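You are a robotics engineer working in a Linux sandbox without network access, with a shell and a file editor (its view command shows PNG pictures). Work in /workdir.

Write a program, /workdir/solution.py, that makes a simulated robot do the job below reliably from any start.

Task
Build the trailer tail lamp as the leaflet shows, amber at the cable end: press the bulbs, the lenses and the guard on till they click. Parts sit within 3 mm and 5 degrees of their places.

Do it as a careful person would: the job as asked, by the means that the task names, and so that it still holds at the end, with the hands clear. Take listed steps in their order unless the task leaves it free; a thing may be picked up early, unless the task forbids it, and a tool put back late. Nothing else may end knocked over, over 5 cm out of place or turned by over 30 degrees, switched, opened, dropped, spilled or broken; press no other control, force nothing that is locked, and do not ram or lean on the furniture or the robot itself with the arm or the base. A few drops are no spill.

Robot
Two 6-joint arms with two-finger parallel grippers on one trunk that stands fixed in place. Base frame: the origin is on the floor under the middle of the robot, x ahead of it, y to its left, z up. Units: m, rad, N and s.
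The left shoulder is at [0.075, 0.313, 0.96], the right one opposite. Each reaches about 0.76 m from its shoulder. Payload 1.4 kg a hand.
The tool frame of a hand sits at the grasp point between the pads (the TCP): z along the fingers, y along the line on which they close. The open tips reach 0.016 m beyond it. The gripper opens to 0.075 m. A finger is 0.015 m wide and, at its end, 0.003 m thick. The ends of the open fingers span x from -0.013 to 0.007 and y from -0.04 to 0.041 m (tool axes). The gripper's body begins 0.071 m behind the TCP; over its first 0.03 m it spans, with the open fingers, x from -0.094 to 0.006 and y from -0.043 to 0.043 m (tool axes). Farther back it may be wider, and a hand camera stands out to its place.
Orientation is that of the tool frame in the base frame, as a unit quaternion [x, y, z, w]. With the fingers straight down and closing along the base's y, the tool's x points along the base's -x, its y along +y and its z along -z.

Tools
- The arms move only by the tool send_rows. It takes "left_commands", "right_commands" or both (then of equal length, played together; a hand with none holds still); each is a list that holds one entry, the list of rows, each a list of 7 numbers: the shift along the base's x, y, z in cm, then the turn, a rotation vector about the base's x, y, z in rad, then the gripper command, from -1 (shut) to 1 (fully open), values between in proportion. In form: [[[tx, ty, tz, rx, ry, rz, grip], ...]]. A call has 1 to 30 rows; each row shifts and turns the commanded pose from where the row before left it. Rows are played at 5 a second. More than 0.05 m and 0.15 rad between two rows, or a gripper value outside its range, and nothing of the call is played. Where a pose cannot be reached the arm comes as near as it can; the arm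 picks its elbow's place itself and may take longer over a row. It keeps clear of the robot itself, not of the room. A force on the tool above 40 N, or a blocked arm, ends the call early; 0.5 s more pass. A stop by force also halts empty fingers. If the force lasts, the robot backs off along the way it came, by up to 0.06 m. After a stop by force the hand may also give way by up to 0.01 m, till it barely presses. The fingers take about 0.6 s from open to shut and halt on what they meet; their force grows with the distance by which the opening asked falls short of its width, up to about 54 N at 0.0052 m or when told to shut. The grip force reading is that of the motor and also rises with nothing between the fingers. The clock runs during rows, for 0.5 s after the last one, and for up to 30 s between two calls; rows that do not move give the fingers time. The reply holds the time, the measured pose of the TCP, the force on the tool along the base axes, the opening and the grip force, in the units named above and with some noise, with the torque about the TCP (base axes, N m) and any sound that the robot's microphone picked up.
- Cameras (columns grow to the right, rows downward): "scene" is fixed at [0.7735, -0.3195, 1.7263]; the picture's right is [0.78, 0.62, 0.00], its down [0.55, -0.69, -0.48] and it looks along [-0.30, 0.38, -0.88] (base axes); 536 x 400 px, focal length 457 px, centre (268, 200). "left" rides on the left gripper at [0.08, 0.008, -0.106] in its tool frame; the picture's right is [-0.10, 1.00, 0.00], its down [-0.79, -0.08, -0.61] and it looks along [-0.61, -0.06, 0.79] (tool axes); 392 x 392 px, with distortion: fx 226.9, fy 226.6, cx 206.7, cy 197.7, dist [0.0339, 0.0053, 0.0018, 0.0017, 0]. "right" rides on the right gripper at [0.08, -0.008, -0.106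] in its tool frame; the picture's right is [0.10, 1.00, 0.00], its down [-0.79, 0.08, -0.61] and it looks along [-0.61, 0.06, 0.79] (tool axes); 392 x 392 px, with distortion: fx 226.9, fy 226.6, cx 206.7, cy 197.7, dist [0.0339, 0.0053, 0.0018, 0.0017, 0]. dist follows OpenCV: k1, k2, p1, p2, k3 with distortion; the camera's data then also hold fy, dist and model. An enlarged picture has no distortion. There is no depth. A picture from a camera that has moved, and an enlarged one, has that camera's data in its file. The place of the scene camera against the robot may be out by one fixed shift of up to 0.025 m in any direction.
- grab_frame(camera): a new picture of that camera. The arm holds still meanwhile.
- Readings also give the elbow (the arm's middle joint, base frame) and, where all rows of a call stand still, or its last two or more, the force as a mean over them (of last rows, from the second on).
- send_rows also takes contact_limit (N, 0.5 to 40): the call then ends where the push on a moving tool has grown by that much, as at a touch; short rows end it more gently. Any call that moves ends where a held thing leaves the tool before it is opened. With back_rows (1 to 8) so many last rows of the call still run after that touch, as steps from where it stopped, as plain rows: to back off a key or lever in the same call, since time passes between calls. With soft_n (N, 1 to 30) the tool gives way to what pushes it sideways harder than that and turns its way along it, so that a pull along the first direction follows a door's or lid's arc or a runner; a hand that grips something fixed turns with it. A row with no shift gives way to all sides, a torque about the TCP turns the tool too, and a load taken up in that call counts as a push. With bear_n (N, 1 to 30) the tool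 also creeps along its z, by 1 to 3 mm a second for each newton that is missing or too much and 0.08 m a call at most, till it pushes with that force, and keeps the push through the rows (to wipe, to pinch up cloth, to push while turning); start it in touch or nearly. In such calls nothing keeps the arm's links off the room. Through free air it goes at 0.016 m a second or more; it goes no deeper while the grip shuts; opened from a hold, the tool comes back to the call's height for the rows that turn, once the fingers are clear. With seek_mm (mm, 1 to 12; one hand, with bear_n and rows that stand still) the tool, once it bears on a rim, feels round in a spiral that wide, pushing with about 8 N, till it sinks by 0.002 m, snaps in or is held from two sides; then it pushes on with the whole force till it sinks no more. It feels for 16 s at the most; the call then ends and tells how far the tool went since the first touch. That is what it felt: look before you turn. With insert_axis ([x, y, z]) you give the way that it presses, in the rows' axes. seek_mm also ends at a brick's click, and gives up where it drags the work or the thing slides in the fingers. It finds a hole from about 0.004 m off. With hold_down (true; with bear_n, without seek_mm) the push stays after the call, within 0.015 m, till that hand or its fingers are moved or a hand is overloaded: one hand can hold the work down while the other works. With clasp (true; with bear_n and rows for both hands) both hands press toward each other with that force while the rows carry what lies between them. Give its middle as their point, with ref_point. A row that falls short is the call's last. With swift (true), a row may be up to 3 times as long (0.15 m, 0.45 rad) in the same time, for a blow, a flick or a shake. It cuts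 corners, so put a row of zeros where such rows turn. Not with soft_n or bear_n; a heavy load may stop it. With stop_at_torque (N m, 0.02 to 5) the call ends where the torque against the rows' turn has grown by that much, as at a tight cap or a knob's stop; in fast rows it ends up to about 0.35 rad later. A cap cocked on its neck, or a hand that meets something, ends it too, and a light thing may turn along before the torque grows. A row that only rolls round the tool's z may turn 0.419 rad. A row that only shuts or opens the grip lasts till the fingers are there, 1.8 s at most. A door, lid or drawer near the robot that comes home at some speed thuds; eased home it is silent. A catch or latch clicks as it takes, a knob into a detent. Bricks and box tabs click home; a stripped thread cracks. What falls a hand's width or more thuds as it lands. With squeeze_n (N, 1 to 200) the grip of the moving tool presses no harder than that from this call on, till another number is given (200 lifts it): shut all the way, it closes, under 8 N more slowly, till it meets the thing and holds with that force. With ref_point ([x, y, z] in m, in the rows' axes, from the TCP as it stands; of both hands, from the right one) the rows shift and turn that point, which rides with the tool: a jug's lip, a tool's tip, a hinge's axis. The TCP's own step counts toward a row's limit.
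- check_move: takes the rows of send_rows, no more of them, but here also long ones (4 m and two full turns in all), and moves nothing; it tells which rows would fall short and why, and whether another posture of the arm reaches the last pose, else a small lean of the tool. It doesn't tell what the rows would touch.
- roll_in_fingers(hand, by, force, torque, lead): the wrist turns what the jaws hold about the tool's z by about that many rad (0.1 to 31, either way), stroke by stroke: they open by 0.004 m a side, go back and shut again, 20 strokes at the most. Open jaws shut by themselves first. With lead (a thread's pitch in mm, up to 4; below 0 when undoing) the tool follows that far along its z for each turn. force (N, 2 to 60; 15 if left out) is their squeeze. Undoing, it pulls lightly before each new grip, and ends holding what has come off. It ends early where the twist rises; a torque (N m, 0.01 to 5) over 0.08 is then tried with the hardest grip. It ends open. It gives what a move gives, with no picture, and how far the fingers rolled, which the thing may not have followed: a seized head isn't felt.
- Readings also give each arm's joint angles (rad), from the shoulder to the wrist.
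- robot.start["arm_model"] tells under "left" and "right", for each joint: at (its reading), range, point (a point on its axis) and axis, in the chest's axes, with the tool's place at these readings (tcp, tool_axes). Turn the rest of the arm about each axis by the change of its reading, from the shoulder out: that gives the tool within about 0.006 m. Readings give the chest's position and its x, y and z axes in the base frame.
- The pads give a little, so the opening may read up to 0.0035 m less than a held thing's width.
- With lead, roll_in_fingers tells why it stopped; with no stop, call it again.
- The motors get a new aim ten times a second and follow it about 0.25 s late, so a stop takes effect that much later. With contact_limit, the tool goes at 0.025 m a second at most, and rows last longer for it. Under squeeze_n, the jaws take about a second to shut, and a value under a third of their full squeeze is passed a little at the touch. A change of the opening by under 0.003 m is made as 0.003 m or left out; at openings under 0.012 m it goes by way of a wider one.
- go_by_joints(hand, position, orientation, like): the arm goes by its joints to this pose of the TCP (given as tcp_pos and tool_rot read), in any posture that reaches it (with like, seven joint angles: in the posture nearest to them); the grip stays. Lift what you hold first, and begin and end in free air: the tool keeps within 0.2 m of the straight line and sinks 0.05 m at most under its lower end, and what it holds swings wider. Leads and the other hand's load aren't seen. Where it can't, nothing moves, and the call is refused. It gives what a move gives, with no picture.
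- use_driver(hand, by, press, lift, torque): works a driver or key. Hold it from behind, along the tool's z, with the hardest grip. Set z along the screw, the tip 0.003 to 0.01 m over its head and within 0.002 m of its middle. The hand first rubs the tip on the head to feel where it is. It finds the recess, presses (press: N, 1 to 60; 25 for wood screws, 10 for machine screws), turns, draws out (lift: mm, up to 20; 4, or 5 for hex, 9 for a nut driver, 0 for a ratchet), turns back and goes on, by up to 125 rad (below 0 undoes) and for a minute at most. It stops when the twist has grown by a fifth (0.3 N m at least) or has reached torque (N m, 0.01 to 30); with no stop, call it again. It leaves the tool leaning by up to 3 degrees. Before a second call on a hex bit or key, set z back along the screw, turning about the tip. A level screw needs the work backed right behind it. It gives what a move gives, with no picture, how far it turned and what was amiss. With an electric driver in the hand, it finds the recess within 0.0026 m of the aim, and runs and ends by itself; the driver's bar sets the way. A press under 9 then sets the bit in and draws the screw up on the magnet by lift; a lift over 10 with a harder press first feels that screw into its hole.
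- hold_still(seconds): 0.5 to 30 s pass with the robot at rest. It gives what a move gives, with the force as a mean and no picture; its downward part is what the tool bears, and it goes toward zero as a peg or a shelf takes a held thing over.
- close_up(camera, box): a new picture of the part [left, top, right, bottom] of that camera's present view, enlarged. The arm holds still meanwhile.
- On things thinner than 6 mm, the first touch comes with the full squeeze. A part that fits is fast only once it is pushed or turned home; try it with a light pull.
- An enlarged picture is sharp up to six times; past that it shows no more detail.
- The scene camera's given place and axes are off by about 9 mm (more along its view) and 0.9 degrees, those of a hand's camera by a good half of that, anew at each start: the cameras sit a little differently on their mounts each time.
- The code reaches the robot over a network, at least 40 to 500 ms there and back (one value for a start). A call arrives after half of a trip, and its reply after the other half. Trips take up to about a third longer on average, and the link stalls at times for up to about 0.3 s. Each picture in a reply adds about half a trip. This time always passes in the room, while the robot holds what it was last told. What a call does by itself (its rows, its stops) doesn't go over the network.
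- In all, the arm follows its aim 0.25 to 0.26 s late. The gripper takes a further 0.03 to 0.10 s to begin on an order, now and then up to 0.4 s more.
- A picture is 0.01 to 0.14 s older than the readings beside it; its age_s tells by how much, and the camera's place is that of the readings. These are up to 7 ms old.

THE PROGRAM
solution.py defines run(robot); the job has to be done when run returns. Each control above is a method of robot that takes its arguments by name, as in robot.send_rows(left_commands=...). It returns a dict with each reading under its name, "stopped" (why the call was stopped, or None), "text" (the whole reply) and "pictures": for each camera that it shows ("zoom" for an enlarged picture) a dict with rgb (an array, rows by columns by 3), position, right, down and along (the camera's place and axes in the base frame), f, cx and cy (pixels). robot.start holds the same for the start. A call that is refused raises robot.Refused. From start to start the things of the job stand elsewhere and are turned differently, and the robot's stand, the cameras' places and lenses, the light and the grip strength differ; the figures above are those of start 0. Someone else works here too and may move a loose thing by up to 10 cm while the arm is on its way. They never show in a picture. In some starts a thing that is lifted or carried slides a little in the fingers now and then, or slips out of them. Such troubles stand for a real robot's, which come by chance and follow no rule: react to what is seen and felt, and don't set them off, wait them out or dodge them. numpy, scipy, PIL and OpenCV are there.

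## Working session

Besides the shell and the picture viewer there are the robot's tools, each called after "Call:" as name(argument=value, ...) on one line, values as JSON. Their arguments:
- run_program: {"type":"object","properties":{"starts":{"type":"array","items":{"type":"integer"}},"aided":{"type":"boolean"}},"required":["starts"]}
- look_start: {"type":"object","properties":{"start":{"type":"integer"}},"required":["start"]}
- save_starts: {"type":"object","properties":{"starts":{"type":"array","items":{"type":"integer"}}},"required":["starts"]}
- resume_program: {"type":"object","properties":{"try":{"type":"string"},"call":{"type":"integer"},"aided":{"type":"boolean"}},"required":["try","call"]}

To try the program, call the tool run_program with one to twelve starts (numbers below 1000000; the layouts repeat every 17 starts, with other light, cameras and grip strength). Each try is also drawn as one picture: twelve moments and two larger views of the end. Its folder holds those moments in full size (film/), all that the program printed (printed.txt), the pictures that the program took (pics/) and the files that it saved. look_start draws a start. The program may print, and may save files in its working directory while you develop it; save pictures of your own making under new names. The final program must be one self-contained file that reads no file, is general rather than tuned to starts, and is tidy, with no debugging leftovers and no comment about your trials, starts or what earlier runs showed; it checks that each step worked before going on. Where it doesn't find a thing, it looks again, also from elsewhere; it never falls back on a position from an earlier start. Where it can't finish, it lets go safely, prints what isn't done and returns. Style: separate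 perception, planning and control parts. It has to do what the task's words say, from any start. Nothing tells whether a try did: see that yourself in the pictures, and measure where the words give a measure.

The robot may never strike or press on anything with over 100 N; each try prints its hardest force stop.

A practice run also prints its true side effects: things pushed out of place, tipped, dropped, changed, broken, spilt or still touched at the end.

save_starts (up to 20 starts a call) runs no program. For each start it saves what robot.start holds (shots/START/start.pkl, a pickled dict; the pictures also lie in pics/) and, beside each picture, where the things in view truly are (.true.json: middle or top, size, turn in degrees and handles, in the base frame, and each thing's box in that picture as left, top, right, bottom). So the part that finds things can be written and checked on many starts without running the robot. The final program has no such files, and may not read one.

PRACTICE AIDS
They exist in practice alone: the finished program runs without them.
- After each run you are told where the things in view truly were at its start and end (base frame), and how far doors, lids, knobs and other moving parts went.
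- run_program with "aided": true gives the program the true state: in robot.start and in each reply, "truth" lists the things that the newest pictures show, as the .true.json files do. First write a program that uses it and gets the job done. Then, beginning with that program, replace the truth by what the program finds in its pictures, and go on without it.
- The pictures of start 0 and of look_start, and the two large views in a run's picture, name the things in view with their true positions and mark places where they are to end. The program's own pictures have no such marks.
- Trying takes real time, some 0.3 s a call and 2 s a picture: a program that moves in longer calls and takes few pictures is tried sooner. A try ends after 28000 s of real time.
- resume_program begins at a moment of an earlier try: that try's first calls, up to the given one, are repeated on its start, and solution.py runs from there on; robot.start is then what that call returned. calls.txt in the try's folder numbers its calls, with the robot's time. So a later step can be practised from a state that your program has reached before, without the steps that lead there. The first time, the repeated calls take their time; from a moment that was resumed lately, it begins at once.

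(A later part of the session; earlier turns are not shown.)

```bash
cd /workdir && ls && wc -l src/*.py dev/trace.py && cat build.sh && cat src/p0_head.py src/p1_geometry.py src/p2_kinematics.py
```

```text
__pycache__
build.sh
dev
mont.py
pics
runs
shots
solution.py
src
src_old
start0
v
    16 src/p0_head.py
   139 src/p1_geometry.py
   124 src/p2_kinematics.py
   280 src/p3a_camera.py
   128 src/p3b_shapes.py
    84 src/p3c_parts.py
   138 src/p3d_bench.py
   159 src/p4a_room.py
   269 src/p4b_planner.py
   160 src/p5a_arm.py
   152 src/p5b_scout.py
   224 src/p5c_fitter.py
    37 src/p6_job.py
    82 dev/trace.py
  1992 total
#!/bin/bash
# build.sh [final]
cd /workdir; cat src/p*.py > solution.py; [ "$1" = final ] || cat dev/trace.py >> solution.py; python3 -c "import solution" && wc -l solution.py
"""Builds the trailer tail lamp: reflectors, bulbs, lenses and the stone guard.

The file has five parts: geometry, kinematics, perception, planning and control, followed by the job.
Poses are 4 x 4 matrices. The world frame is the base frame, pinned to the bench by the lamp housing.
"""
import functools
import itertools
from dataclasses import dataclass, field

import cv2
import numpy as np
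from scipy import ndimage
from scipy.optimize import least_squares
from scipy.spatial import ConvexHull
from scipy.spatial.transform import Rotation


# ======================================================================================================
# Geometry. Most functions also take stacks of angles and poses.
# ======================================================================================================

UP = np.array([0.0, 0.0, 1.0])
BENCH_Z = 0.74


def rot_about(axis, angle):
    m = np.zeros((*np.shape(angle), 3, 3))
    i, j = (axis + 1) % 3, (axis + 2) % 3
    m[..., axis, axis] = 1
    m[..., i, i] = m[..., j, j] = np.cos(angle)
    m[..., j, i], m[..., i, j] = np.sin(angle), -np.sin(angle)
    return m


rot_x, rot_y, rot_z = (functools.partial(rot_about, axis) for axis in range(3))


def rot_exp(vector):
    return cv2.Rodrigues(np.array(vector, float))[0]


def rot_log(matrix):
    return Rotation.from_matrix(matrix).as_rotvec()


def pose(rot=np.eye(3), at=(0, 0, 0)):
    m = np.zeros((*np.broadcast_shapes(rot.shape[:-2], np.shape(at)[:-1]), 4, 4))
    m[..., :3, :3], m[..., :3, 3], m[..., 3, 3] = rot, at, 1
    return m


def turned(rot, vector):
    return (rot @ np.asarray(vector, float)[..., None])[..., 0]


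def inverse(m):
    back = m[..., :3, :3].swapaxes(-1, -2)
    return pose(back, -turned(back, m[..., :3, 3]))


def apply(m, points):
    points = np.asarray(points, float)
    return points @ m[..., :3, :3].swapaxes(-1, -2) + (m[..., None, :3, 3] if points.ndim > 1 else m[..., :3, 3])


def shifted(m, by):
    return pose(m[..., :3, :3], m[..., :3, 3] + by)


def twist(x):
    """The pose with shift x[:3] and rotation vector x[3:6]."""
    return pose(rot_exp(x[3:6]), x[:3])


def untwist(m):
    return np.concatenate([m[..., :3, 3], rot_log(m[..., :3, :3])], -1)


def blend(a, b, t):
    turn = rot_log(b[:3, :3] @ a[:3, :3].T)
    return pose(rot_exp(turn * t) @ a[:3, :3], a[:3, 3] + t * (b[:3, 3] - a[:3, 3]))


def gap(a, b):
    """The distance and the angle between two poses."""
    cosine = ((a[..., :3, :3] * b[..., :3, :3]).sum((-1, -2)) - 1) / 2
    return np.linalg.norm(a[..., :3, 3] - b[..., :3, 3], axis=-1), np.arccos(np.clip(cosine, -1, 1))


def unit(v):
    return v / (np.linalg.norm(v, axis=-1, keepdims=True) + 1e-12)


CORNERS = unit(np.array(list(itertools.product((-1.0, 0.0, 1.0), repeat=3))))


def angle_between(a, b):
    return np.arctan2(np.linalg.norm(np.cross(a, b)), np.dot(a, b))


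def turn_between(a, b):
    """The shortest rotation that takes direction a to direction b."""
    return rot_exp(unit(np.cross(unit(a), unit(b))) * angle_between(a, b))


def heading(v):
    return np.arctan2(v[..., 1], v[..., 0])


def circle(count):
    return np.arange(count) * 2 * np.pi / count


def on_bench(x, y, yaw=0.0):
    return pose(rot_z(yaw), (x, y, BENCH_Z))


def flat_distance(a, b):
    return np.hypot(a[0] - b[0], a[1] - b[1])


class Solid:
    """A convex body, given by points whose hull it is."""

    def __init__(self, points, planes=None):
        self.points = np.asarray(points, float)
        self.planes = np.unique(np.round(ConvexHull(points).equations, 7), axis=0) if planes is None else planes
        self.low, self.high = self.points.min(0), self.points.max(0)

    @classmethod
    def box(cls, xs, ys, zs):
        return cls(list(itertools.product(xs, ys, zs)))

    @classmethod
    def round(cls, profile, x=0.0):
        """A body of revolution about the vertical through (x, 0), from its (radius, height) pairs."""
        return cls([(x + r * np.cos(a), r * np.sin(a), z) for r, z in profile for a in circle(16)])

    def placed(self, m):
        normals = self.planes[:, :3] @ m[:3, :3].T
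        return Solid(apply(m, self.points), np.c_[normals, self.planes[:, 3] - normals @ m[:3, 3]])

    def distance(self, points):
        """Each point's distance from the box around the body."""
        return np.linalg.norm(np.maximum(np.maximum(self.low - points, points - self.high), 0), axis=-1)

    def hides(self, points, eye):
        """Which points the body hides from the eye."""
        length = np.linalg.norm(eye - points, axis=1)
        slope = (eye - points) @ self.planes[:, :3].T / length[:, None]
        slope[np.abs(slope) < 1e-9] = 1e-9
        t = -(points @ self.planes[:, :3].T + self.planes[:, 3]) / slope
        enter, leave = np.where(slope < 0, t, -9).max(1), np.where(slope > 0, t, 9).min(1)
        return (leave > np.maximum(enter, 0) + 0.0015) & (enter < length)


# ======================================================================================================
# Kinematics: the arm as it is read, and the arm as the pictures show it to be
# ======================================================================================================

SIDES = ("left", "right")
ARM_FOOT = {"left": np.array([0.06, 0.3, 0.96]), "right": np.array([0.06, -0.3, 0.96])}
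SHOULDER, UPPER_ARM, FOREARM, WRIST, ELBOW_BEND = 0.02, 0.264, 0.25224, 0.074, 0.2402
TOOL = np.array([0.044, 0.0, 0.1663])
# Joints: azimuth, shoulder, elbow, wrist pitch, wrist yaw, roll.
JOINT_LOW = np.array([-2.0, -1.536, ELBOW_BEND + 0.1, -1.536, -1.536, -2.059])
JOINT_HIGH = np.array([2.0, 2.059, 3.054, 1.536, 1.536, 2.059])
BACKLASH = np.array([0.0029, 0.001, 0.0002, 0.0005, 0.0013, 0.0009])
FULL_OPENING, NO_LOAD = 0.075, np.zeros((0, 3))
PARKED = {side: np.array([1.35 * np.sign(foot[1]), -0.1, 1.7, 1.3, 0, 0]) for side, foot in ARM_FOOT.items()}


def hand_rot(azimuth, tilt):
    """The fingers lean by tilt towards azimuth and close across it; the camera looks that way too."""
    return rot_z(azimuth) @ rot_y(np.pi - tilt)


def link_pitches(q):
    return np.cumsum(q[..., 1:4], -1) - (0, ELBOW_BEND, 0)


def skeleton(side, q):
    """A point on each joint's axis, the axes, and the pose of the TCP."""
    plane, pitch = rot_z(q[..., 0]), link_pitches(q)
    steps = np.zeros((*q.shape, 3))
    steps[..., 1, 0] = SHOULDER
    steps[..., 2:5, ::2] = np.stack([np.sin(pitch), np.cos(pitch)], -1) * [[UPPER_ARM], [FOREARM], [WRIST]]
    points = ARM_FOOT[side] + np.cumsum(steps, -2) @ plane.swapaxes(-1, -2)
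    wrist = plane @ rot_y(pitch[..., 2])
    hand = wrist @ rot_x(q[..., 4]) @ rot_z(q[..., 5])
    axes = np.stack([plane[..., 2], *[plane[..., 1]] * 3, wrist[..., 0], hand[..., 2]], -2)
    return points, axes, pose(hand, points[..., 5, :] + hand @ TOOL)


def forward(side, q):
    return skeleton(side, q)[2]


def backward(side, m):
    """The joint angles for a pose of the TCP; not numbers if it is too far."""
    w = apply(m, -TOOL) - ARM_FOOT[side]
    azimuth = heading(w)
    r = rot_z(-azimuth) @ m[..., :3, :3]
    pitch = np.arctan2(r[..., 0, 2], r[..., 2, 2]) % (2 * np.pi)
    x, z = np.hypot(w[..., 0], w[..., 1]) - SHOULDER - WRIST * np.sin(pitch), w[..., 2] - WRIST * np.cos(pitch)
    cosine = (x * x + z * z - UPPER_ARM ** 2 - FOREARM ** 2) / (2 * UPPER_ARM * FOREARM)
    bend = np.arccos(np.where(np.abs(cosine) <= 1, cosine, np.nan))
    shoulder = np.arctan2(x, z) - np.arctan2(FOREARM * np.sin(bend), UPPER_ARM + FOREARM * np.cos(bend))
    elbow = bend + ELBOW_BEND
    return np.stack([azimuth, shoulder, elbow, pitch - shoulder - elbow,
                     -np.arcsin(np.clip(r[..., 1, 2], -1, 1)), np.arctan2(r[..., 1, 0], r[..., 1, 1])], -1)


def joint_room(q):
    """How far the joints are from their nearest end."""
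    return np.nan_to_num(np.minimum(q - JOINT_LOW, JOINT_HIGH - q).min(-1), nan=-1.0)


class ArmModel:
    """Maps joint readings to true poses; it learns from pictures of the housing."""

    # Expected sizes of: joint zeros (6), sag (3), the foot's pose (6), the camera's mount (6).
    SPREAD = np.r_[0.004, 0.015, 0.015, 0.05, 0.015, 0.06, [0.008] * 3,
                   [0.03] * 3, 0.012, 0.015, 0.03, [0.004] * 3, [0.006] * 3]
    # The shares of the upper arm, the forearm and the hand in the weight about each joint.
    LEVERS = np.array([[0, 0.5, 0, 0, 0, 0], [0, 0.4, 0.75, 0, 0, 0], [0, 0.1, 0.25, 1, 0, 0]])

    def __init__(self, side, mount):
        self.side, self.given_mount = side, mount
        self.forget()

    def forget(self):
        self.sightings, self.ready = [], False
        self.adopt(np.zeros(len(self.SPREAD)))

    def adopt(self, x):
        self.x = x
        self.foot = pose(at=ARM_FOOT[self.side]) @ twist(x[9:15]) @ pose(at=-ARM_FOOT[self.side])
        self.mount = self.given_mount @ twist(x[15:21])

    def share_trunk(self, other):
        """Takes the trunk's place from the other arm's model."""
        moved = untwist(pose(at=-ARM_FOOT[self.side]) @ other.foot @ pose(at=ARM_FOOT[self.side]))
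        self.adopt(np.r_[self.x[:9], moved, self.x[15:]])

    def offsets(self, q):
        return self.x[:6] + np.sin(link_pitches(q)) @ self.LEVERS * np.r_[0, self.x[6:9], 0, 0]

    def tcp(self, q):
        return self.foot @ forward(self.side, q + self.offsets(q))

    def camera(self, q):
        return self.tcp(q) @ self.mount

    def joints(self, m):
        """The readings at which the TCP truly has this pose."""
        q = backward(self.side, inverse(self.foot) @ m)
        return q - self.offsets(q - self.x[:6])

    def learn(self, q, housing, seen, covariance):
        """Takes in that at readings q the housing had the pose seen in the camera's frame."""
        tcp = apply(inverse(self.camera(q) @ seen), self.tcp(q)[:3, 3])
        lever = np.eye(6)
        lever[:3, 3:] = np.cross(np.eye(3), tcp)
        unmodelled = lever @ np.diag([0.0005] * 3 + [0.002] * 3) ** 2 @ lever.T
        self.sightings.append((q, housing, seen, np.linalg.cholesky(np.linalg.inv(covariance + unmodelled)).T))
        self.adopt(least_squares(self.misfit, self.x, x_scale=self.SPREAD, max_nfev=8).x)

    def agreeing(self):
        """How many of the sightings the model explains."""
        return sum(gap(self.camera(q) @ seen, housing)[0] < 0.003 for q, housing, seen, _ in self.sightings)

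    def misfit(self, x):
        self.adopt(x)
        q, housing, seen, weight = map(np.array, zip(*self.sightings))
        errors = turned(weight, untwist(inverse(self.camera(q) @ seen) @ housing))
        errors /= (1 + (errors ** 2).sum(1, keepdims=True) / 40) ** 0.25
        return np.r_[errors.ravel(), x / self.SPREAD]
```

```bash
cd /workdir && cat src/p5a_arm.py dev/trace.py
```

```text
# ======================================================================================================
# Control, 1: one arm
# ======================================================================================================

class Setback(Exception):
    """A step did not work; it may be tried again."""


@dataclass
class Load:
    part: Thing
    hold: Hold          # as the planner takes it to be
    tcp: np.ndarray     # in the part's frame, as last seen
    firm: bool          # whether the hold is good enough to fit the part


def mosaic(robot, camera, count):
    """A camera's whole view, put together from count x count enlarged parts."""
    size = np.array(robot.start["pictures"][camera]["rgb"].shape[1::-1])
    tile = size / count + 2
    corners = [np.array(cell) / (count - 1) * (size - tile) for cell in itertools.product(range(count), repeat=2)]
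    boxes = [[int(round(v)) for v in (*corner, *corner + tile)] for corner in corners]
    return stitch([robot.close_up(camera=camera, box=box)["pictures"]["zoom"] for box in boxes])


class Arm:
    """Moves one arm to true poses, closing the loop on its readings, and takes its pictures."""
    RUN_UP = 0.018      # the way down in which the joints' friction takes its side

    def __init__(self, robot, side):
        self.robot, self.side = robot, side
        self.play = np.zeros(6)     # where the links stand in the joints' backlash
        self.lag = np.zeros(6)      # how far the joints stay short of their command on the way down
        self.q, self.load, self.grip, self.clicks = None, None, 1.0, 0
        self.read(robot.start)
        self.command = forward(side, self.q)
        self.model = ArmModel(side, inverse(self.command) @ given_pose(robot.start["pictures"][side]))

    def read(self, reply):
        """Takes in a reply's readings; the joint angles are refined by the finer reading of the TCP."""
        azimuth, shoulder, _, elbow, pitch, yaw, roll = reply[self.side + "_joint angles"]
        mirror = -1 if self.side == "left" else 1
        q = np.array([mirror * azimuth, shoulder, elbow, pitch, -mirror * (np.pi / 2 - yaw), mirror * roll])
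        points, axes, tcp = skeleton(self.side, q)
        jacobian = np.r_[np.cross(axes, tcp[:3, 3] - points).T / 0.0001, axes.T / 0.0008, np.eye(6) / 0.0007]
        turn = Rotation.from_quat(reply[self.side + "_tool_rot"]).as_matrix() @ tcp[:3, :3].T
        error = np.r_[(reply[self.side + "_tcp_pos"] - tcp[:3, 3]) / 0.0001, rot_log(turn) / 0.0008, np.zeros(6)]
        q += np.linalg.lstsq(jacobian, error, rcond=None)[0]
        if self.q is not None:
            self.take_up_play(q - self.q)
        self.q, self.width = q, reply[self.side + "_width"]
        self.force = np.array(reply[self.side + "_contact_force"])
        self.clicks += any(word in str(reply.get("heard")) for word in ("snap", "click"))

    def take_up_play(self, change):
        self.play = np.clip(self.play - change, -BACKLASH, BACKLASH)

    @property
    def links(self):
        return self.q + self.play

    @property
    def tcp(self):
        return self.model.tcp(self.links)

    @property
    def load_points(self):
        if self.load is None:
            return NO_LOAD
        return apply(inverse(self.load.tcp), np.concatenate([solid.points for solid in self.load.part.shape.solids]))

    def send(self, poses, **options):
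        """Plays commanded poses, given in the frame of the readings."""
        rows, last = [], self.command
        for m in poses:
            shift, turn = m[:3, 3] - last[:3, 3], rot_log(m[:3, :3] @ last[:3, :3].T)
            parts = int(max(np.linalg.norm(shift) / 0.045, np.linalg.norm(turn) / 0.14)) + 1
            row = [float(v) for v in (*shift * 100 / parts, *turn / parts, self.grip)]
            rows += [(row, blend(last, m, (k + 1) / parts)) for k in range(parts)]
            last = m
        for first in range(0, len(rows), 30):
            batch = rows[first:first + 30]
            reply = self.robot.send_rows(**{self.side + "_commands": [[row for row, _ in batch]]}, **options)
            self.read(reply)
            if reply["stopped"] or "out of reach" in reply["text"]:
                self.command = forward(self.side, self.q)
                raise Setback(f"the {self.side} arm was stopped: {reply['stopped'] or 'out of reach'}")
            self.command = batch[-1][1]

    def drive(self, postures):
        """Goes through postures, a row for each, and gives the arm time to come to rest."""
        if not np.isfinite(postures).all():
            raise Setback(f"the {self.side} arm does not reach that far")
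        poses = forward(self.side, np.clip(postures, JOINT_LOW + 0.002, JOINT_HIGH - 0.002))
        self.send([*poses, *[poses[-1]] * 3])

    def follow(self, waypoints):
        """Goes through joint waypoints, easing in and out."""
        corners = np.array([self.q, *waypoints])
        lengths = np.r_[0, np.cumsum(joint_distance(corners[1:], corners[:-1]) + 1e-6)]
        t = np.linspace(0, 1, int(lengths[-1] / 0.1) + 3)[1:]
        marks = lengths[-1] * (0.5 * t + 0.25 * (1 - np.cos(np.pi * t)))
        path = np.array([np.interp(marks, lengths, joint) for joint in corners.T]).T
        self.drive(path + np.outer(1 - t, self.lag))
        self.lag = np.clip(corners[-1] - self.links, -0.06, 0.06)

    def glide(self, tcp, *heights, step=0.004):
        """Goes from height to height on the way up from a working pose."""
        marks = [np.linspace(a, b, int(abs(b - a) / step) + 2)[1:] for a, b in zip(heights, heights[1:])]
        self.drive(self.model.joints(lifted(self.model, tcp, np.concatenate([heights[:1], *marks]))) + self.lag)

    def miss(self, tcp, points):
        """How far points that ride with the hand are from where they would be at this pose: sideways, and above."""
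        errors = apply(self.tcp, points) - apply(tcp, points)
        return np.hypot(*errors.T[:2]).max(), errors[:, 2].mean()

    def settle(self, tcp, height, points, tolerance):
        """Comes down to a height above a working pose, again and again, till the points are in their places."""
        goal, before = lifted(self.model, tcp, height), None
        for attempt in range(10):
            self.glide(tcp, height + self.RUN_UP, height + self.RUN_UP, height)
            sideways, above = self.miss(goal, points)
            if max(sideways, abs(above) / 2) < tolerance * (1 + max(0, attempt - 3) / 3):
                return
            error = self.links - self.model.joints(goal)
            gain = 0.9 if before is None else np.where(error * before > 0.6 * before ** 2, 1.5, 0.6)
            self.lag, before = np.clip(self.lag - gain * error, -0.1, 0.1), error
        raise Setback(f"the {self.side} hand does not come to rest where it should")

    def relax(self):
        """Takes the command back to where the arm is."""
        self.drive([self.links + self.lag])

    def open(self, width):
        self.grip = float(np.clip(2 * width / FULL_OPENING - 1, -1, 1))
        self.send([self.command])

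    def shut(self, squeeze):
        self.grip = -1.0
        self.send([self.command], squeeze_n=squeeze)

    def as_view(self, picture):
        blinds = [solid.placed(inverse(self.model.mount)) for solid in hand_solids(self.width)]
        return View(picture, self.model, self.links, blinds)

    def view(self):
        return self.as_view(self.robot.grab_frame(camera=self.side)["pictures"][self.side])

    def fine_view(self):
        return self.as_view(mosaic(self.robot, self.side, 2))

    def close_view(self, centre, radius):
        """An enlarged picture that holds a ball about centre."""
        whole = self.as_view(self.robot.start["pictures"][self.side])
        half = np.clip(radius * whole.scale(centre), whole.size[1] / 12, whole.size[1] / 2)
        middle = np.clip(whole.project(centre), half, whole.size - half)
        box = [int(round(v)) for v in (*middle - half, *middle + half)]
        return self.as_view(self.robot.close_up(camera=self.side, box=box)["pictures"]["zoom"])


# ---------------------------------------------------------------- development tracing
import pickle as _pickle, time as _time
np.set_printoptions(precision=3, suppress=True, linewidth=200)
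_LOG = []; _S = {}
def _mm(v): return np.round(np.asarray(v, float) * 1000, 1)
def _say(*a):
    open('trace.txt', 'a').write('%4d ' % _S['robot'].n + ' '.join(map(str, a)) + '\n')
class _Spy:
    def __init__(s, r): s.r = r; s.start = r.start; s.Refused = r.Refused; s.n = 0; s.truth = r.start.get('truth'); s.last = r.start
    def __getattr__(s, name):
        f = getattr(s.r, name)
        def call(**kw):
            r = f(**kw); s.n += 1; s.last = r if 'time_s' in r else s.last
            if 'truth' in r: s.truth = r['truth']
            odd = [l[:260] for l in r['text'].splitlines() if not l.startswith(('left_', 'right_', 'chest', 'time_s', 'truth', 'right joints allow', 'left joints allow')) and l.strip()]
            if odd and (name == 'send_rows' or 'heard' in r): _say('      TEXT', odd[:4])
            return r
        return call
def _wrap(cls, name, before=None, after=None):
    f = getattr(cls, name)
    def g(*a, **k):
        if before: before(*a, **k)
        r = f(*a, **k)
        if after: after(r, *a, **k)
        return r
    setattr(cls, name, g)
def _desc(mv):
    return mv and '%s cost %.1f tilt %d az %d at %s w %.0f' % (mv.side, mv.cost, np.degrees(np.arcsin(-mv.tcp[2, 0])), np.degrees(heading(-mv.tcp[:3, 0])), _mm(mv.part[:3, 3]).round(), mv.hold.width * 1000)
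def _things(b): return ' '.join('%s%s%.2f(%d,%d)' % (t.shape.name[:3], t.colour[:1], t.quality, *(t.pose[:2, 3] * 1000)) for t in b.loose)
_best_fit = best_fit
def best_fit(view, shape, starts, reach, spread, solids=(), finest=0.001):
    fit = _best_fit(view, shape, starts, reach, spread, solids, finest)
    if not _S.get('quiet'):
        m = starts[len(starts) // 2]
        _say('    fit', shape.name, 'sup %.2f q %.2f' % (fit.support, fit.quality), _mm(fit.pose[:3, 3] - m[:3, 3]), _mm(rot_log(fit.pose[:3, :3] @ m[:3, :3].T)).round(), 'creep %.1f' % (1000 * gap(view.given, forward(view.arm.side, _S['scout'].arms[view.arm.side].q) @ view.arm.given_mount)[0]))
        _LOG.append(dict(call=_S['robot'].n, cam=view.arm.side, eye=view.pose, q=view.q, shape=shape.name, starts=starts, reach=reach, spread=spread, finest=finest, fit=fit.pose, support=fit.support,
                         blinds=[(s.points, s.planes) for s in view.blinds], things=[(t.shape.name, t.pose) for t in _S['scout'].bench.things()], truth=_S['robot'].truth,
                         held=_S['scout'].arms[view.arm.side].load is not None, tcp=_S['scout'].arms[view.arm.side].tcp))
    return fit
def _quiet(f):
    def g(*a, **k):
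        _S['quiet'] = 1; t = _time.process_time()
        try: return f(*a, **k)
        finally: _S['quiet'] = 0; _S['cpu'] = _time.process_time() - t
    return g
_find_housing = _quiet(find_housing); Bench.search = _quiet(Bench.search)
def find_housing(view, centre, radius):
    fit = _find_housing(view, centre, radius)
    _say('  find_housing', fit and ('%.2f' % fit.quality, _mm(fit.pose[:3, 3]), round(np.degrees(heading(fit.pose[:3, 0])), 1)), 'cpu %.0f' % _S['cpu'])
    return fit
def _searched(r, b, view, centre, radius, solids):
    _say('  search', _mm(centre).round(), _things(b), '| miss', [a.name + c for a, c in b.missing()], 'cpu %.0f' % _S['cpu'])
    _LOG.append(dict(call=_S['robot'].n, search=centre, cam=view.arm.side if view.arm else 'scene', eye=view.pose, blinds=[(s.points, s.planes) for s in view.blinds], things=[(t.shape.name, t.pose) for t in b.things()], truth=_S['robot'].truth))
_wrap(Bench, 'search', after=_searched)
_wrap(Scout, 'calibrate', lambda s, a: _say('CALIBRATE', a.side), lambda r, s, a: _say('  model', a.model.agreeing(), len(a.model.sightings), _mm(a.model.x).round()))
_wrap(Scout, 'look_in_hand', after=lambda r, s, a: _say('    in hand', _mm(untwist(inverse(a.load.hold.tcp) @ a.load.tcp))))
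_wrap(Fitter, 'fit', lambda s, shape, c, x: _say('=== FIT', shape.name, c, x, 't=%d' % _S['robot'].last['time_s']))
_wrap(Fitter, 'recover', lambda s, e: _say('!!! SETBACK', e))
_wrap(Bench, 'lose', lambda s, p: _say('!!! LOST', p.shape.name, _mm(p.pose[:3, 3])))
_wrap(Fitter, 'take_back', lambda s: _say('!!! TAKE BACK'))
_wrap(Fitter, 'inspect', after=lambda r, s, seat: _say('  inspect', r))
_wrap(Planner, 'fetch', after=lambda r, *a: _say(' FETCH', r and _desc(r[1])))
_wrap(Planner, 'put', after=lambda r, *a: _say(' PUT', _desc(r)))
_wrap(Planner, 'lay_down', after=lambda r, *a: _say(' LAY', _desc(r)))
_wrap(Planner, 'press', after=lambda r, *a: _say(' PRESS', _desc(r)))
_wrap(Arm, 'shut', after=lambda r, a, s: _say('    shut', _mm(a.width)))
def _missed(r, a, tcp, points): _S.setdefault('miss', []).append('%.1f/%.1f' % (r[0] * 1000, r[1] * 1000) + ('(%.0f,%.0f,%.0fN)' % tuple(a.force) if np.linalg.norm(a.force) > 6 else ''))
_wrap(Arm, 'miss', after=_missed)
_say0 = _say
def _say(*a):
    if _S.get('miss'): _say0('    miss', *_S.pop('miss'))
    _say0(*a)
_wrap(Arm, 'settle', after=lambda *a: _S['miss'].append('|'))
_wrap(Scout, '__init__', after=lambda r, s, robot: _S.update(scout=s))
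_run = run
def run(robot):
    _S['robot'] = _Spy(robot)
    try: _run(_S['robot'])
    finally:
        _say('END t=%d cpu=%d' % (_S['robot'].last['time_s'], _time.process_time())); _pickle.dump(_LOG, open('log.pkl', 'wb'))
```

```bash
cd /workdir && cat src/p5b_scout.py src/p5c_fitter.py src/p6_job.py
```

```text
# ======================================================================================================
# Control, 2: getting about, and looking
# ======================================================================================================

class Scout:
    """Takes one arm at a time about the bench, and keeps track of what stands where."""
    MOST_LOOKS = 24

    def __init__(self, robot):
        self.robot, self.bench = robot, Bench()
        self.arms = {side: Arm(robot, side) for side in SIDES}
        self.planner = Planner(self.bench, {side: arm.model for side, arm in self.arms.items()})

    def travel(self, arm, goal):
        """Takes an arm to a posture, with the other one parked."""
        for other in self.arms.values():
            if other is not arm:
                self.park(other)
        self.move(arm, goal)

    def park(self, arm):
        if joint_distance(arm.q, PARKED[arm.side]) > 0.15:
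            self.move(arm, PARKED[arm.side])

    def move(self, arm, goal):
        waypoints = [goal]
        if self.bench.housing:
            waypoints = route(self.planner.relief(), arm.model, arm.q, goal, arm.width, arm.load_points)
        if waypoints is None:
            raise Setback(f"there is no free way for the {arm.side} arm")
        arm.follow(waypoints)

    def robot_solids(self, but=None):
        foot = (but or self.arms["left"]).model.foot
        return [solid.placed(foot) for solid in TRUNK] + [solid for arm in self.arms.values() if arm is not but
                                                          for solid in arm_solids(arm.model, arm.q)]

    def survey(self):
        """Finds the housing, and whatever else the scene camera shows."""
        for arm in self.arms.values():
            self.park(arm)
        view = View(mosaic(self.robot, "scene", 3))
        fit = find_housing(view, (0.45, 0), 0.55)
        if fit is None:
            return self.sweep_for_housing()
        self.bench.move_housing(fit.pose)
        view.locate(self.bench.housing.pose @ inverse(fit.pose) @ view.pose)
        self.bench.search(view, self.bench.housing.middle, 0.62, self.robot_solids())

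    def sweep_for_housing(self):
        """Looks for the housing with each hand in turn, high above the bench."""
        for azimuth, arm in itertools.product((0.0, -0.6, 0.6), self.arms.values()):
            self.travel(arm, np.r_[azimuth, PARKED[arm.side][1:]])
            fit = find_housing(arm.fine_view(), ARM_FOOT[arm.side] + rot_z(azimuth) @ (0.4, 0, 0), 0.35)
            if fit:
                return self.bench.move_housing(fit.pose)
        raise Setback("the housing was not found")

    def overlook_housing(self, arm):
        """Finds the housing anew, from high above it: the view and the fit."""
        housing, used = self.bench.housing, []
        for _ in range(3):
            choice = self.planner.viewpoint(housing.middle, HOUSING.size, [arm.side], used)
            if choice:
                self.travel(arm, choice[1])
                view = arm.fine_view()
                fit = find_housing(view, housing.middle, 0.2)
                if fit:
                    return view, fit
                used.append(view.eye)
        raise Setback(f"the {arm.side} hand does not see the housing")

    def calibrate(self, arm):
        """Learns where an arm's hand and camera truly are, from pictures of the housing."""
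        model, bench = arm.model, self.bench
        others = [other.model for other in self.arms.values() if other is not arm]
        model.forget()
        model.share_trunk(others[0])
        view, fit = self.overlook_housing(arm)
        if gap(fit.pose, bench.housing.pose)[0] > 0.07:
            bench.move_housing(fit.pose)
        housing = bench.housing.pose
        model.learn(view.q, housing, view.from_world @ fit.pose, fit.covariance)
        for q in self.planner.sighting_postures(arm.side, arm.q, 10):
            self.travel(arm, q)
            view = arm.view()
            fit = best_fit(view, HOUSING, housing @ pose(rot_z(np.linspace(-0.08, 0.08, 5))), 0.03,
                           [0.02] * 3 + [0.08] * 3, bench.solids(but=[bench.housing]))
            if fit.support > 0.5:
                model.learn(view.q, housing, view.from_world @ fit.pose, fit.covariance)
        if model.agreeing() < 7:
            raise Setback(f"the {arm.side} hand's pictures of the housing disagree")
        model.ready = True
        if not others[0].ready:
            others[0].share_trunk(model)

    def hunt(self, shapes):
        """Looks about with the hands' cameras till nothing of these shapes is missing, or there is no more hope."""
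        looks, used = np.zeros(len(SEARCH_GRID)), []
        for count in range(self.MOST_LOOKS):
            missing = [shape for shape, _ in self.bench.missing() if shape in shapes and (shape is not LEAFLET or count < 4)]
            if not missing:
                break
            point = self.planner.search_point(missing[0], looks)
            distances = np.linalg.norm(SEARCH_GRID - point, axis=1)
            seen, choice = distances < 0.06, self.planner.viewpoint(point, missing[0].size, used=used)
            if choice:
                arm = self.arms[choice[0]]
                if not arm.model.ready:
                    self.calibrate(arm)
                self.travel(arm, choice[1])
                view, solids = arm.fine_view(), self.robot_solids(but=arm)
                self.bench.search(view, point, 0.3, solids)
                seen |= (distances < 0.25) & view.shows(SEARCH_GRID, solids + self.bench.solids(), border=40)
                used.append(view.eye)
            looks += seen

    def look_at_housing(self, arm):
        """The housing's pose as this hand sees it from where it is; None if it had to go and find it anew."""
        bench = self.bench
        solids = bench.solids(but=[bench.housing])
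        if arm.load:
            solids += Thing(arm.load.part.shape, arm.tcp @ inverse(arm.load.tcp)).solids
        fit = best_fit(arm.view(), HOUSING, [bench.housing.pose], 0.012, [0.005] * 3 + [0.02] * 3, solids)
        found = fit.support > 0.45
        bench.move_housing(fit.pose if found else self.overlook_housing(arm)[1].pose)
        return fit.pose if found else None

    def look_at(self, arm, part, reach=0.018):
        """A part's pose and colour as this hand sees them, near where it is known to be; None if it is not there."""
        view = arm.close_view(part.middle, 1.2 * part.shape.size + reach)
        swing = 0.08 if part.shape is GUARD else 0.6 * np.hypot(*part.pose[:2, 2])
        starts = pose(rot_z(np.unique(np.linspace(-swing, swing, 7))) @ part.pose[:3, :3], part.pose[:3, 3])
        fit = best_fit(view, part.shape, starts, reach, [0.008, 0.008, 0.004, 0.01, 0.01, 0.1],
                       self.bench.solids(but=[part]), 0.0007)
        if fit.support < 0.55:
            return None
        return Thing(part.shape, fit.pose, colour_of(view, part.shape, fit.pose))

    def look_in_hand(self, arm):
        """Measures how the load sits between the fingers."""
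        load, tcp = arm.load, arm.tcp
        shape, expected = load.part.shape, inverse(load.tcp)
        view = arm.close_view(apply(tcp @ expected, shape.middle), 1.2 * shape.size + 0.008)
        starts = tcp @ pose(rot_y(np.linspace(-0.3, 0.3, 5))) @ expected
        fit = best_fit(view, shape, starts, 0.008, [0.003] * 3 + [0.06] * 3, finest=0.0007)
        if fit.support > 0.55:
            load.tcp = inverse(fit.pose) @ tcp
        if np.greater(gap(load.tcp, load.hold.tcp), (0.005, 0.15)).any():
            load.hold = Hold(load.tcp, load.hold.width, load.hold.opening)


# ======================================================================================================
# Control, 3: handling the parts
# ======================================================================================================

FINGERTIPS = [(0, 0, FINGER[0, 0])]


class Fitter:
    """Brings one part after the other to its seat. Each step ends early if what it sees calls for a new plan."""
    MOST_STEPS = 30
    APPROACH = 0.028        # the height above a grip at which the hand is lined up
    HARDEST_PRESS = 33.0

    def __init__(self, scout):
        self.scout, self.bench, self.planner = scout, scout.bench, scout.planner
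        self.move = None        # the last one begun
        self.placed = None      # the part that is on its seat but not yet known to be home

    @property
    def carrier(self):
        return next((arm for arm in self.scout.arms.values() if arm.load), None)

    def fit(self, shape, colour, x):
        """Fits a part at x along the housing; tells whether it is home."""
        method, doubts = METHODS[shape], 0
        seat, release = pose(at=(x, 0, method.seat)), pose(at=(x, 0, method.release))
        for _ in range(self.MOST_STEPS):
            try:
                if self.carrier:
                    self.deliver(self.carrier, seat, release)
                elif self.placed is None:
                    self.fetch(shape, colour, release)
                    doubts = 0
                elif doubts >= 2:
                    self.take_back()
                else:
                    home = self.press(seat) if method.presses else self.inspect(seat)
                    if home:
                        self.placed = None
                        return True
                    doubts += home is not None
            except Setback as setback:
                self.recover(setback)
        return False

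    def recover(self, setback):
        print("Setback:", setback)
        arm = self.carrier
        if arm and arm.width < arm.load.hold.width - 0.004 and (arm.load.part.shape is not BULB or arm.width < 0.019):
            arm.load.part.pose = arm.tcp @ inverse(arm.load.tcp)
            self.bench.lose(arm.load.part)
            arm.load = None
        elif self.move:
            self.planner.failures.append((self.move.side, self.move.tcp))
        self.move = None

    def hover(self, move):
        """Takes the move's arm to its place above the work; None if it had to be calibrated instead."""
        arm = self.scout.arms[move.side]
        if not arm.model.ready:
            return self.scout.calibrate(arm)
        self.move = move
        self.scout.travel(arm, arm.model.joints(lifted(arm.model, move.tcp, RISE)))
        return arm

    def fetch(self, shape, colour, release):
        if not self.bench.stock(shape, colour) or any(part.shape is shape for part in self.bench.lost):
            self.scout.hunt([shape, BLOCK] if shape is BULB else [shape])
            self.bench.lost = []
        parts = self.bench.stock(shape, colour)
        choice = self.planner.fetch(parts, self.bench.housing.pose @ release) if parts else None
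        if choice is None:
            raise Setback(f"no {colour} {shape.name} can be taken")
        part, move = choice
        arm = self.hover(move)
        if arm:
            arm.open(move.hold.opening)
            tcp = self.line_up(arm, part, move)
            if tcp is not None:
                self.grasp(arm, part, move.hold, tcp)

    def line_up(self, arm, part, move):
        """Brings the open hand above a part, by eye. Gives the pose for the grip; None if the plan no longer fits."""
        planned, colour, aim = part.pose, part.colour, None
        for _ in range(4):
            seen = self.scout.look_at(arm, part)
            if seen is None:
                return self.bench.lose(part)
            part.pose, part.colour = at_rest(part.shape, seen.pose), seen.colour
            if np.greater(gap(planned, part.pose), (0.006, 0.12)).any() or seen.colour != colour:
                return None
            tcp = seen.pose @ inverse(planned) @ move.tcp
            if aim is not None and gap(tcp, aim)[0] < 0.0015:
                break
            aim = tcp
            arm.settle(tcp, self.APPROACH, FINGERTIPS, 0.0008)
        return tcp

    def grasp(self, arm, part, held, tcp):
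        method = METHODS[part.shape]
        arm.glide(tcp, self.APPROACH, 0)
        sideways, above = arm.miss(tcp, FINGERTIPS)
        if sideways < 0.003 and above < 0.004:
            arm.send([shifted(arm.command, 0.004 * UP)])
            arm.shut(method.squeeze)
            if (0.02 if part.shape is BULB else held.width - 0.004) < arm.width < held.width + 0.003:
                self.bench.loose.remove(part)
                arm.load = Load(part, held, held.tcp @ inverse(tcp) @ arm.tcp, held in method.holds)
            else:
                arm.open(held.opening)
        arm.glide(tcp, 0.004, RISE)
        if arm.load is None:
            raise Setback(f"the fingers missed the {part.shape.name}")
        self.scout.look_in_hand(arm)

    def deliver(self, arm, seat, release):
        load, goal = arm.load, self.bench.housing.pose @ release
        if arm.width < 0.003:
            raise Setback(f"the {load.part.shape.name} is no longer in the hand")
        put = self.planner.put(arm.side, load.part, load.hold, goal)
        if not load.firm or put.cost > Planner.RELAY + 2:
            relay = self.planner.lay_down(arm.side, load.part, load.hold, goal)
            if relay:
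                return self.lay_down(relay)
        if put.cost == np.inf:
            raise Setback(f"there is no place to put the {load.part.shape.name}")
        self.insert(put, seat)

    def let_go(self, arm, tcp):
        """Opens the hand and takes it up from a working pose."""
        arm.relax()
        arm.open(arm.load.hold.opening)
        arm.load = None
        arm.glide(tcp, 0.004, RISE)

    def lay_down(self, move):
        arm = self.hover(move)
        self.scout.look_in_hand(arm)
        part, tcp = arm.load.part, move.part @ arm.load.tcp
        if np.greater(gap(tcp, move.tcp), (0.006, 0.2)).any():
            return
        arm.settle(tcp, 0.015, FINGERTIPS, 0.002)
        arm.glide(tcp, 0.015, -0.004)
        part.pose = at_rest(part.shape, move.part)
        self.bench.loose.append(part)
        self.let_go(arm, tcp)

    def insert(self, move, seat):
        place = inverse(self.bench.housing.pose) @ move.part
        arm = self.hover(move)
        housing = self.scout.look_at_housing(arm)
        if housing is None:
            return
        self.scout.look_in_hand(arm)
        part, tcp = arm.load.part, housing @ place @ arm.load.tcp
        if np.greater(gap(tcp, move.tcp), (0.01, 0.2)).any():
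            return
        method, feet = METHODS[part.shape], apply(inverse(arm.load.tcp), part.shape.feet)
        entry = method.entry - method.release
        arm.settle(tcp, entry, feet, 0.0015 if part.shape is GUARD else 0.0005)
        self.clicks = self.heard()
        arm.glide(tcp, entry, 0, step=0.003)
        if arm.miss(tcp, feet)[1] > 0.0015:
            arm.glide(tcp, -0.002, -0.006)
        if arm.miss(tcp, feet)[1] > 0.0025:
            arm.glide(tcp, 0, RISE)
            raise Setback(f"the {part.shape.name} did not go into its seat")
        self.placed, part.pose = part, self.bench.housing.pose @ seat
        self.bench.fitted.append((part, seat))
        self.let_go(arm, tcp)

    def heard(self):
        return sum(arm.clicks for arm in self.scout.arms.values())

    def inspect(self, seat):
        """Whether the placed part is seen to sit on its seat; None if the housing had to be found anew."""
        arm = self.scout.arms[self.move.side] if self.move else next(a for a in self.scout.arms.values() if a.model.ready)
        housing = self.scout.look_at_housing(arm)
        if housing is None:
            return None
        seen = self.scout.look_at(arm, self.placed, 0.008)
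        return seen is not None and gap(seen.pose, housing @ seat)[0] < 0.0025

    def press(self, seat):
        """Presses on the placed part with shut fingers. Whether it clicked; None if nothing was pressed."""
        if self.heard() > self.clicks:
            return True
        move = self.planner.press(self.placed)
        if move is None:
            raise Setback(f"no hand can press the {self.placed.shape.name}")
        place = inverse(self.bench.housing.pose) @ move.tcp
        arm = self.hover(move)
        housing = arm and self.scout.look_at_housing(arm)
        if housing is None:
            return None
        tcp, depth = housing @ place, 0.0
        arm.shut(40)
        arm.settle(tcp, 0.014, FINGERTIPS, 0.0007)
        arm.glide(tcp, 0.014, 0)
        while (self.heard() == self.clicks and depth < 0.08 and arm.force[2] < self.HARDEST_PRESS
               and arm.miss(tcp, FINGERTIPS)[1] > -0.008):
            arm.send([shifted(arm.command, -UP * step) for step in (0.003, 0.006)])
            depth += 0.006
        arm.glide(tcp, -depth, 0, step=0.01)
        arm.glide(tcp, 0.004, RISE, step=0.008)
        return self.heard() > self.clicks

    def take_back(self):
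        """Counts a part that will not go home as loose again, to be taken and put anew."""
        self.bench.fitted.pop()
        self.bench.loose.append(self.placed)
        self.placed = None

    def finish(self):
        """Lays down what is still held and takes both hands clear."""
        if self.carrier:
            arm = self.carrier
            move = self.planner.lay_down(arm.side, arm.load.part, arm.load.hold, self.bench.housing.pose)
            if move:
                self.lay_down(move)
        for arm in self.scout.arms.values():
            self.scout.park(arm)


# ======================================================================================================
# The job
# ======================================================================================================

# The leaflet's steps, each with its parts' colours and places from the cable end on.
STEPS = [(REFLECTOR, [("", x) for x in Housing.WELLS]),
         (BULB, list(zip(("amber", "clear", "clear", "clear"), Housing.WELLS))),
         (LENS, list(zip(("amber", "red", "red", "clear"), Housing.WELLS))),
         (GUARD, [("", 0.0)])]


def persist(step, tries=3):
    """Takes a step till it meets no setback; tells whether it came to that."""
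    for _ in range(tries):
        try:
            step()
            return True
        except Setback as setback:
            print("Setback:", setback)
    return False


def run(robot):
    scout = Scout(robot)
    fitter = Fitter(scout)
    to_do = [(shape, colour, x) for shape, parts in STEPS for colour, x in parts]
    if persist(scout.survey):
        persist(lambda: scout.hunt([shape for shape, _ in STOCK]))
        while to_do and fitter.fit(*to_do[0]):
            to_do.pop(0)
    persist(fitter.finish)
    if to_do:
        print("Not done:", ", ".join(f"{colour} {shape.name}".strip() for shape, colour, _ in to_do))
    else:
        print("The lamp is built.")
```

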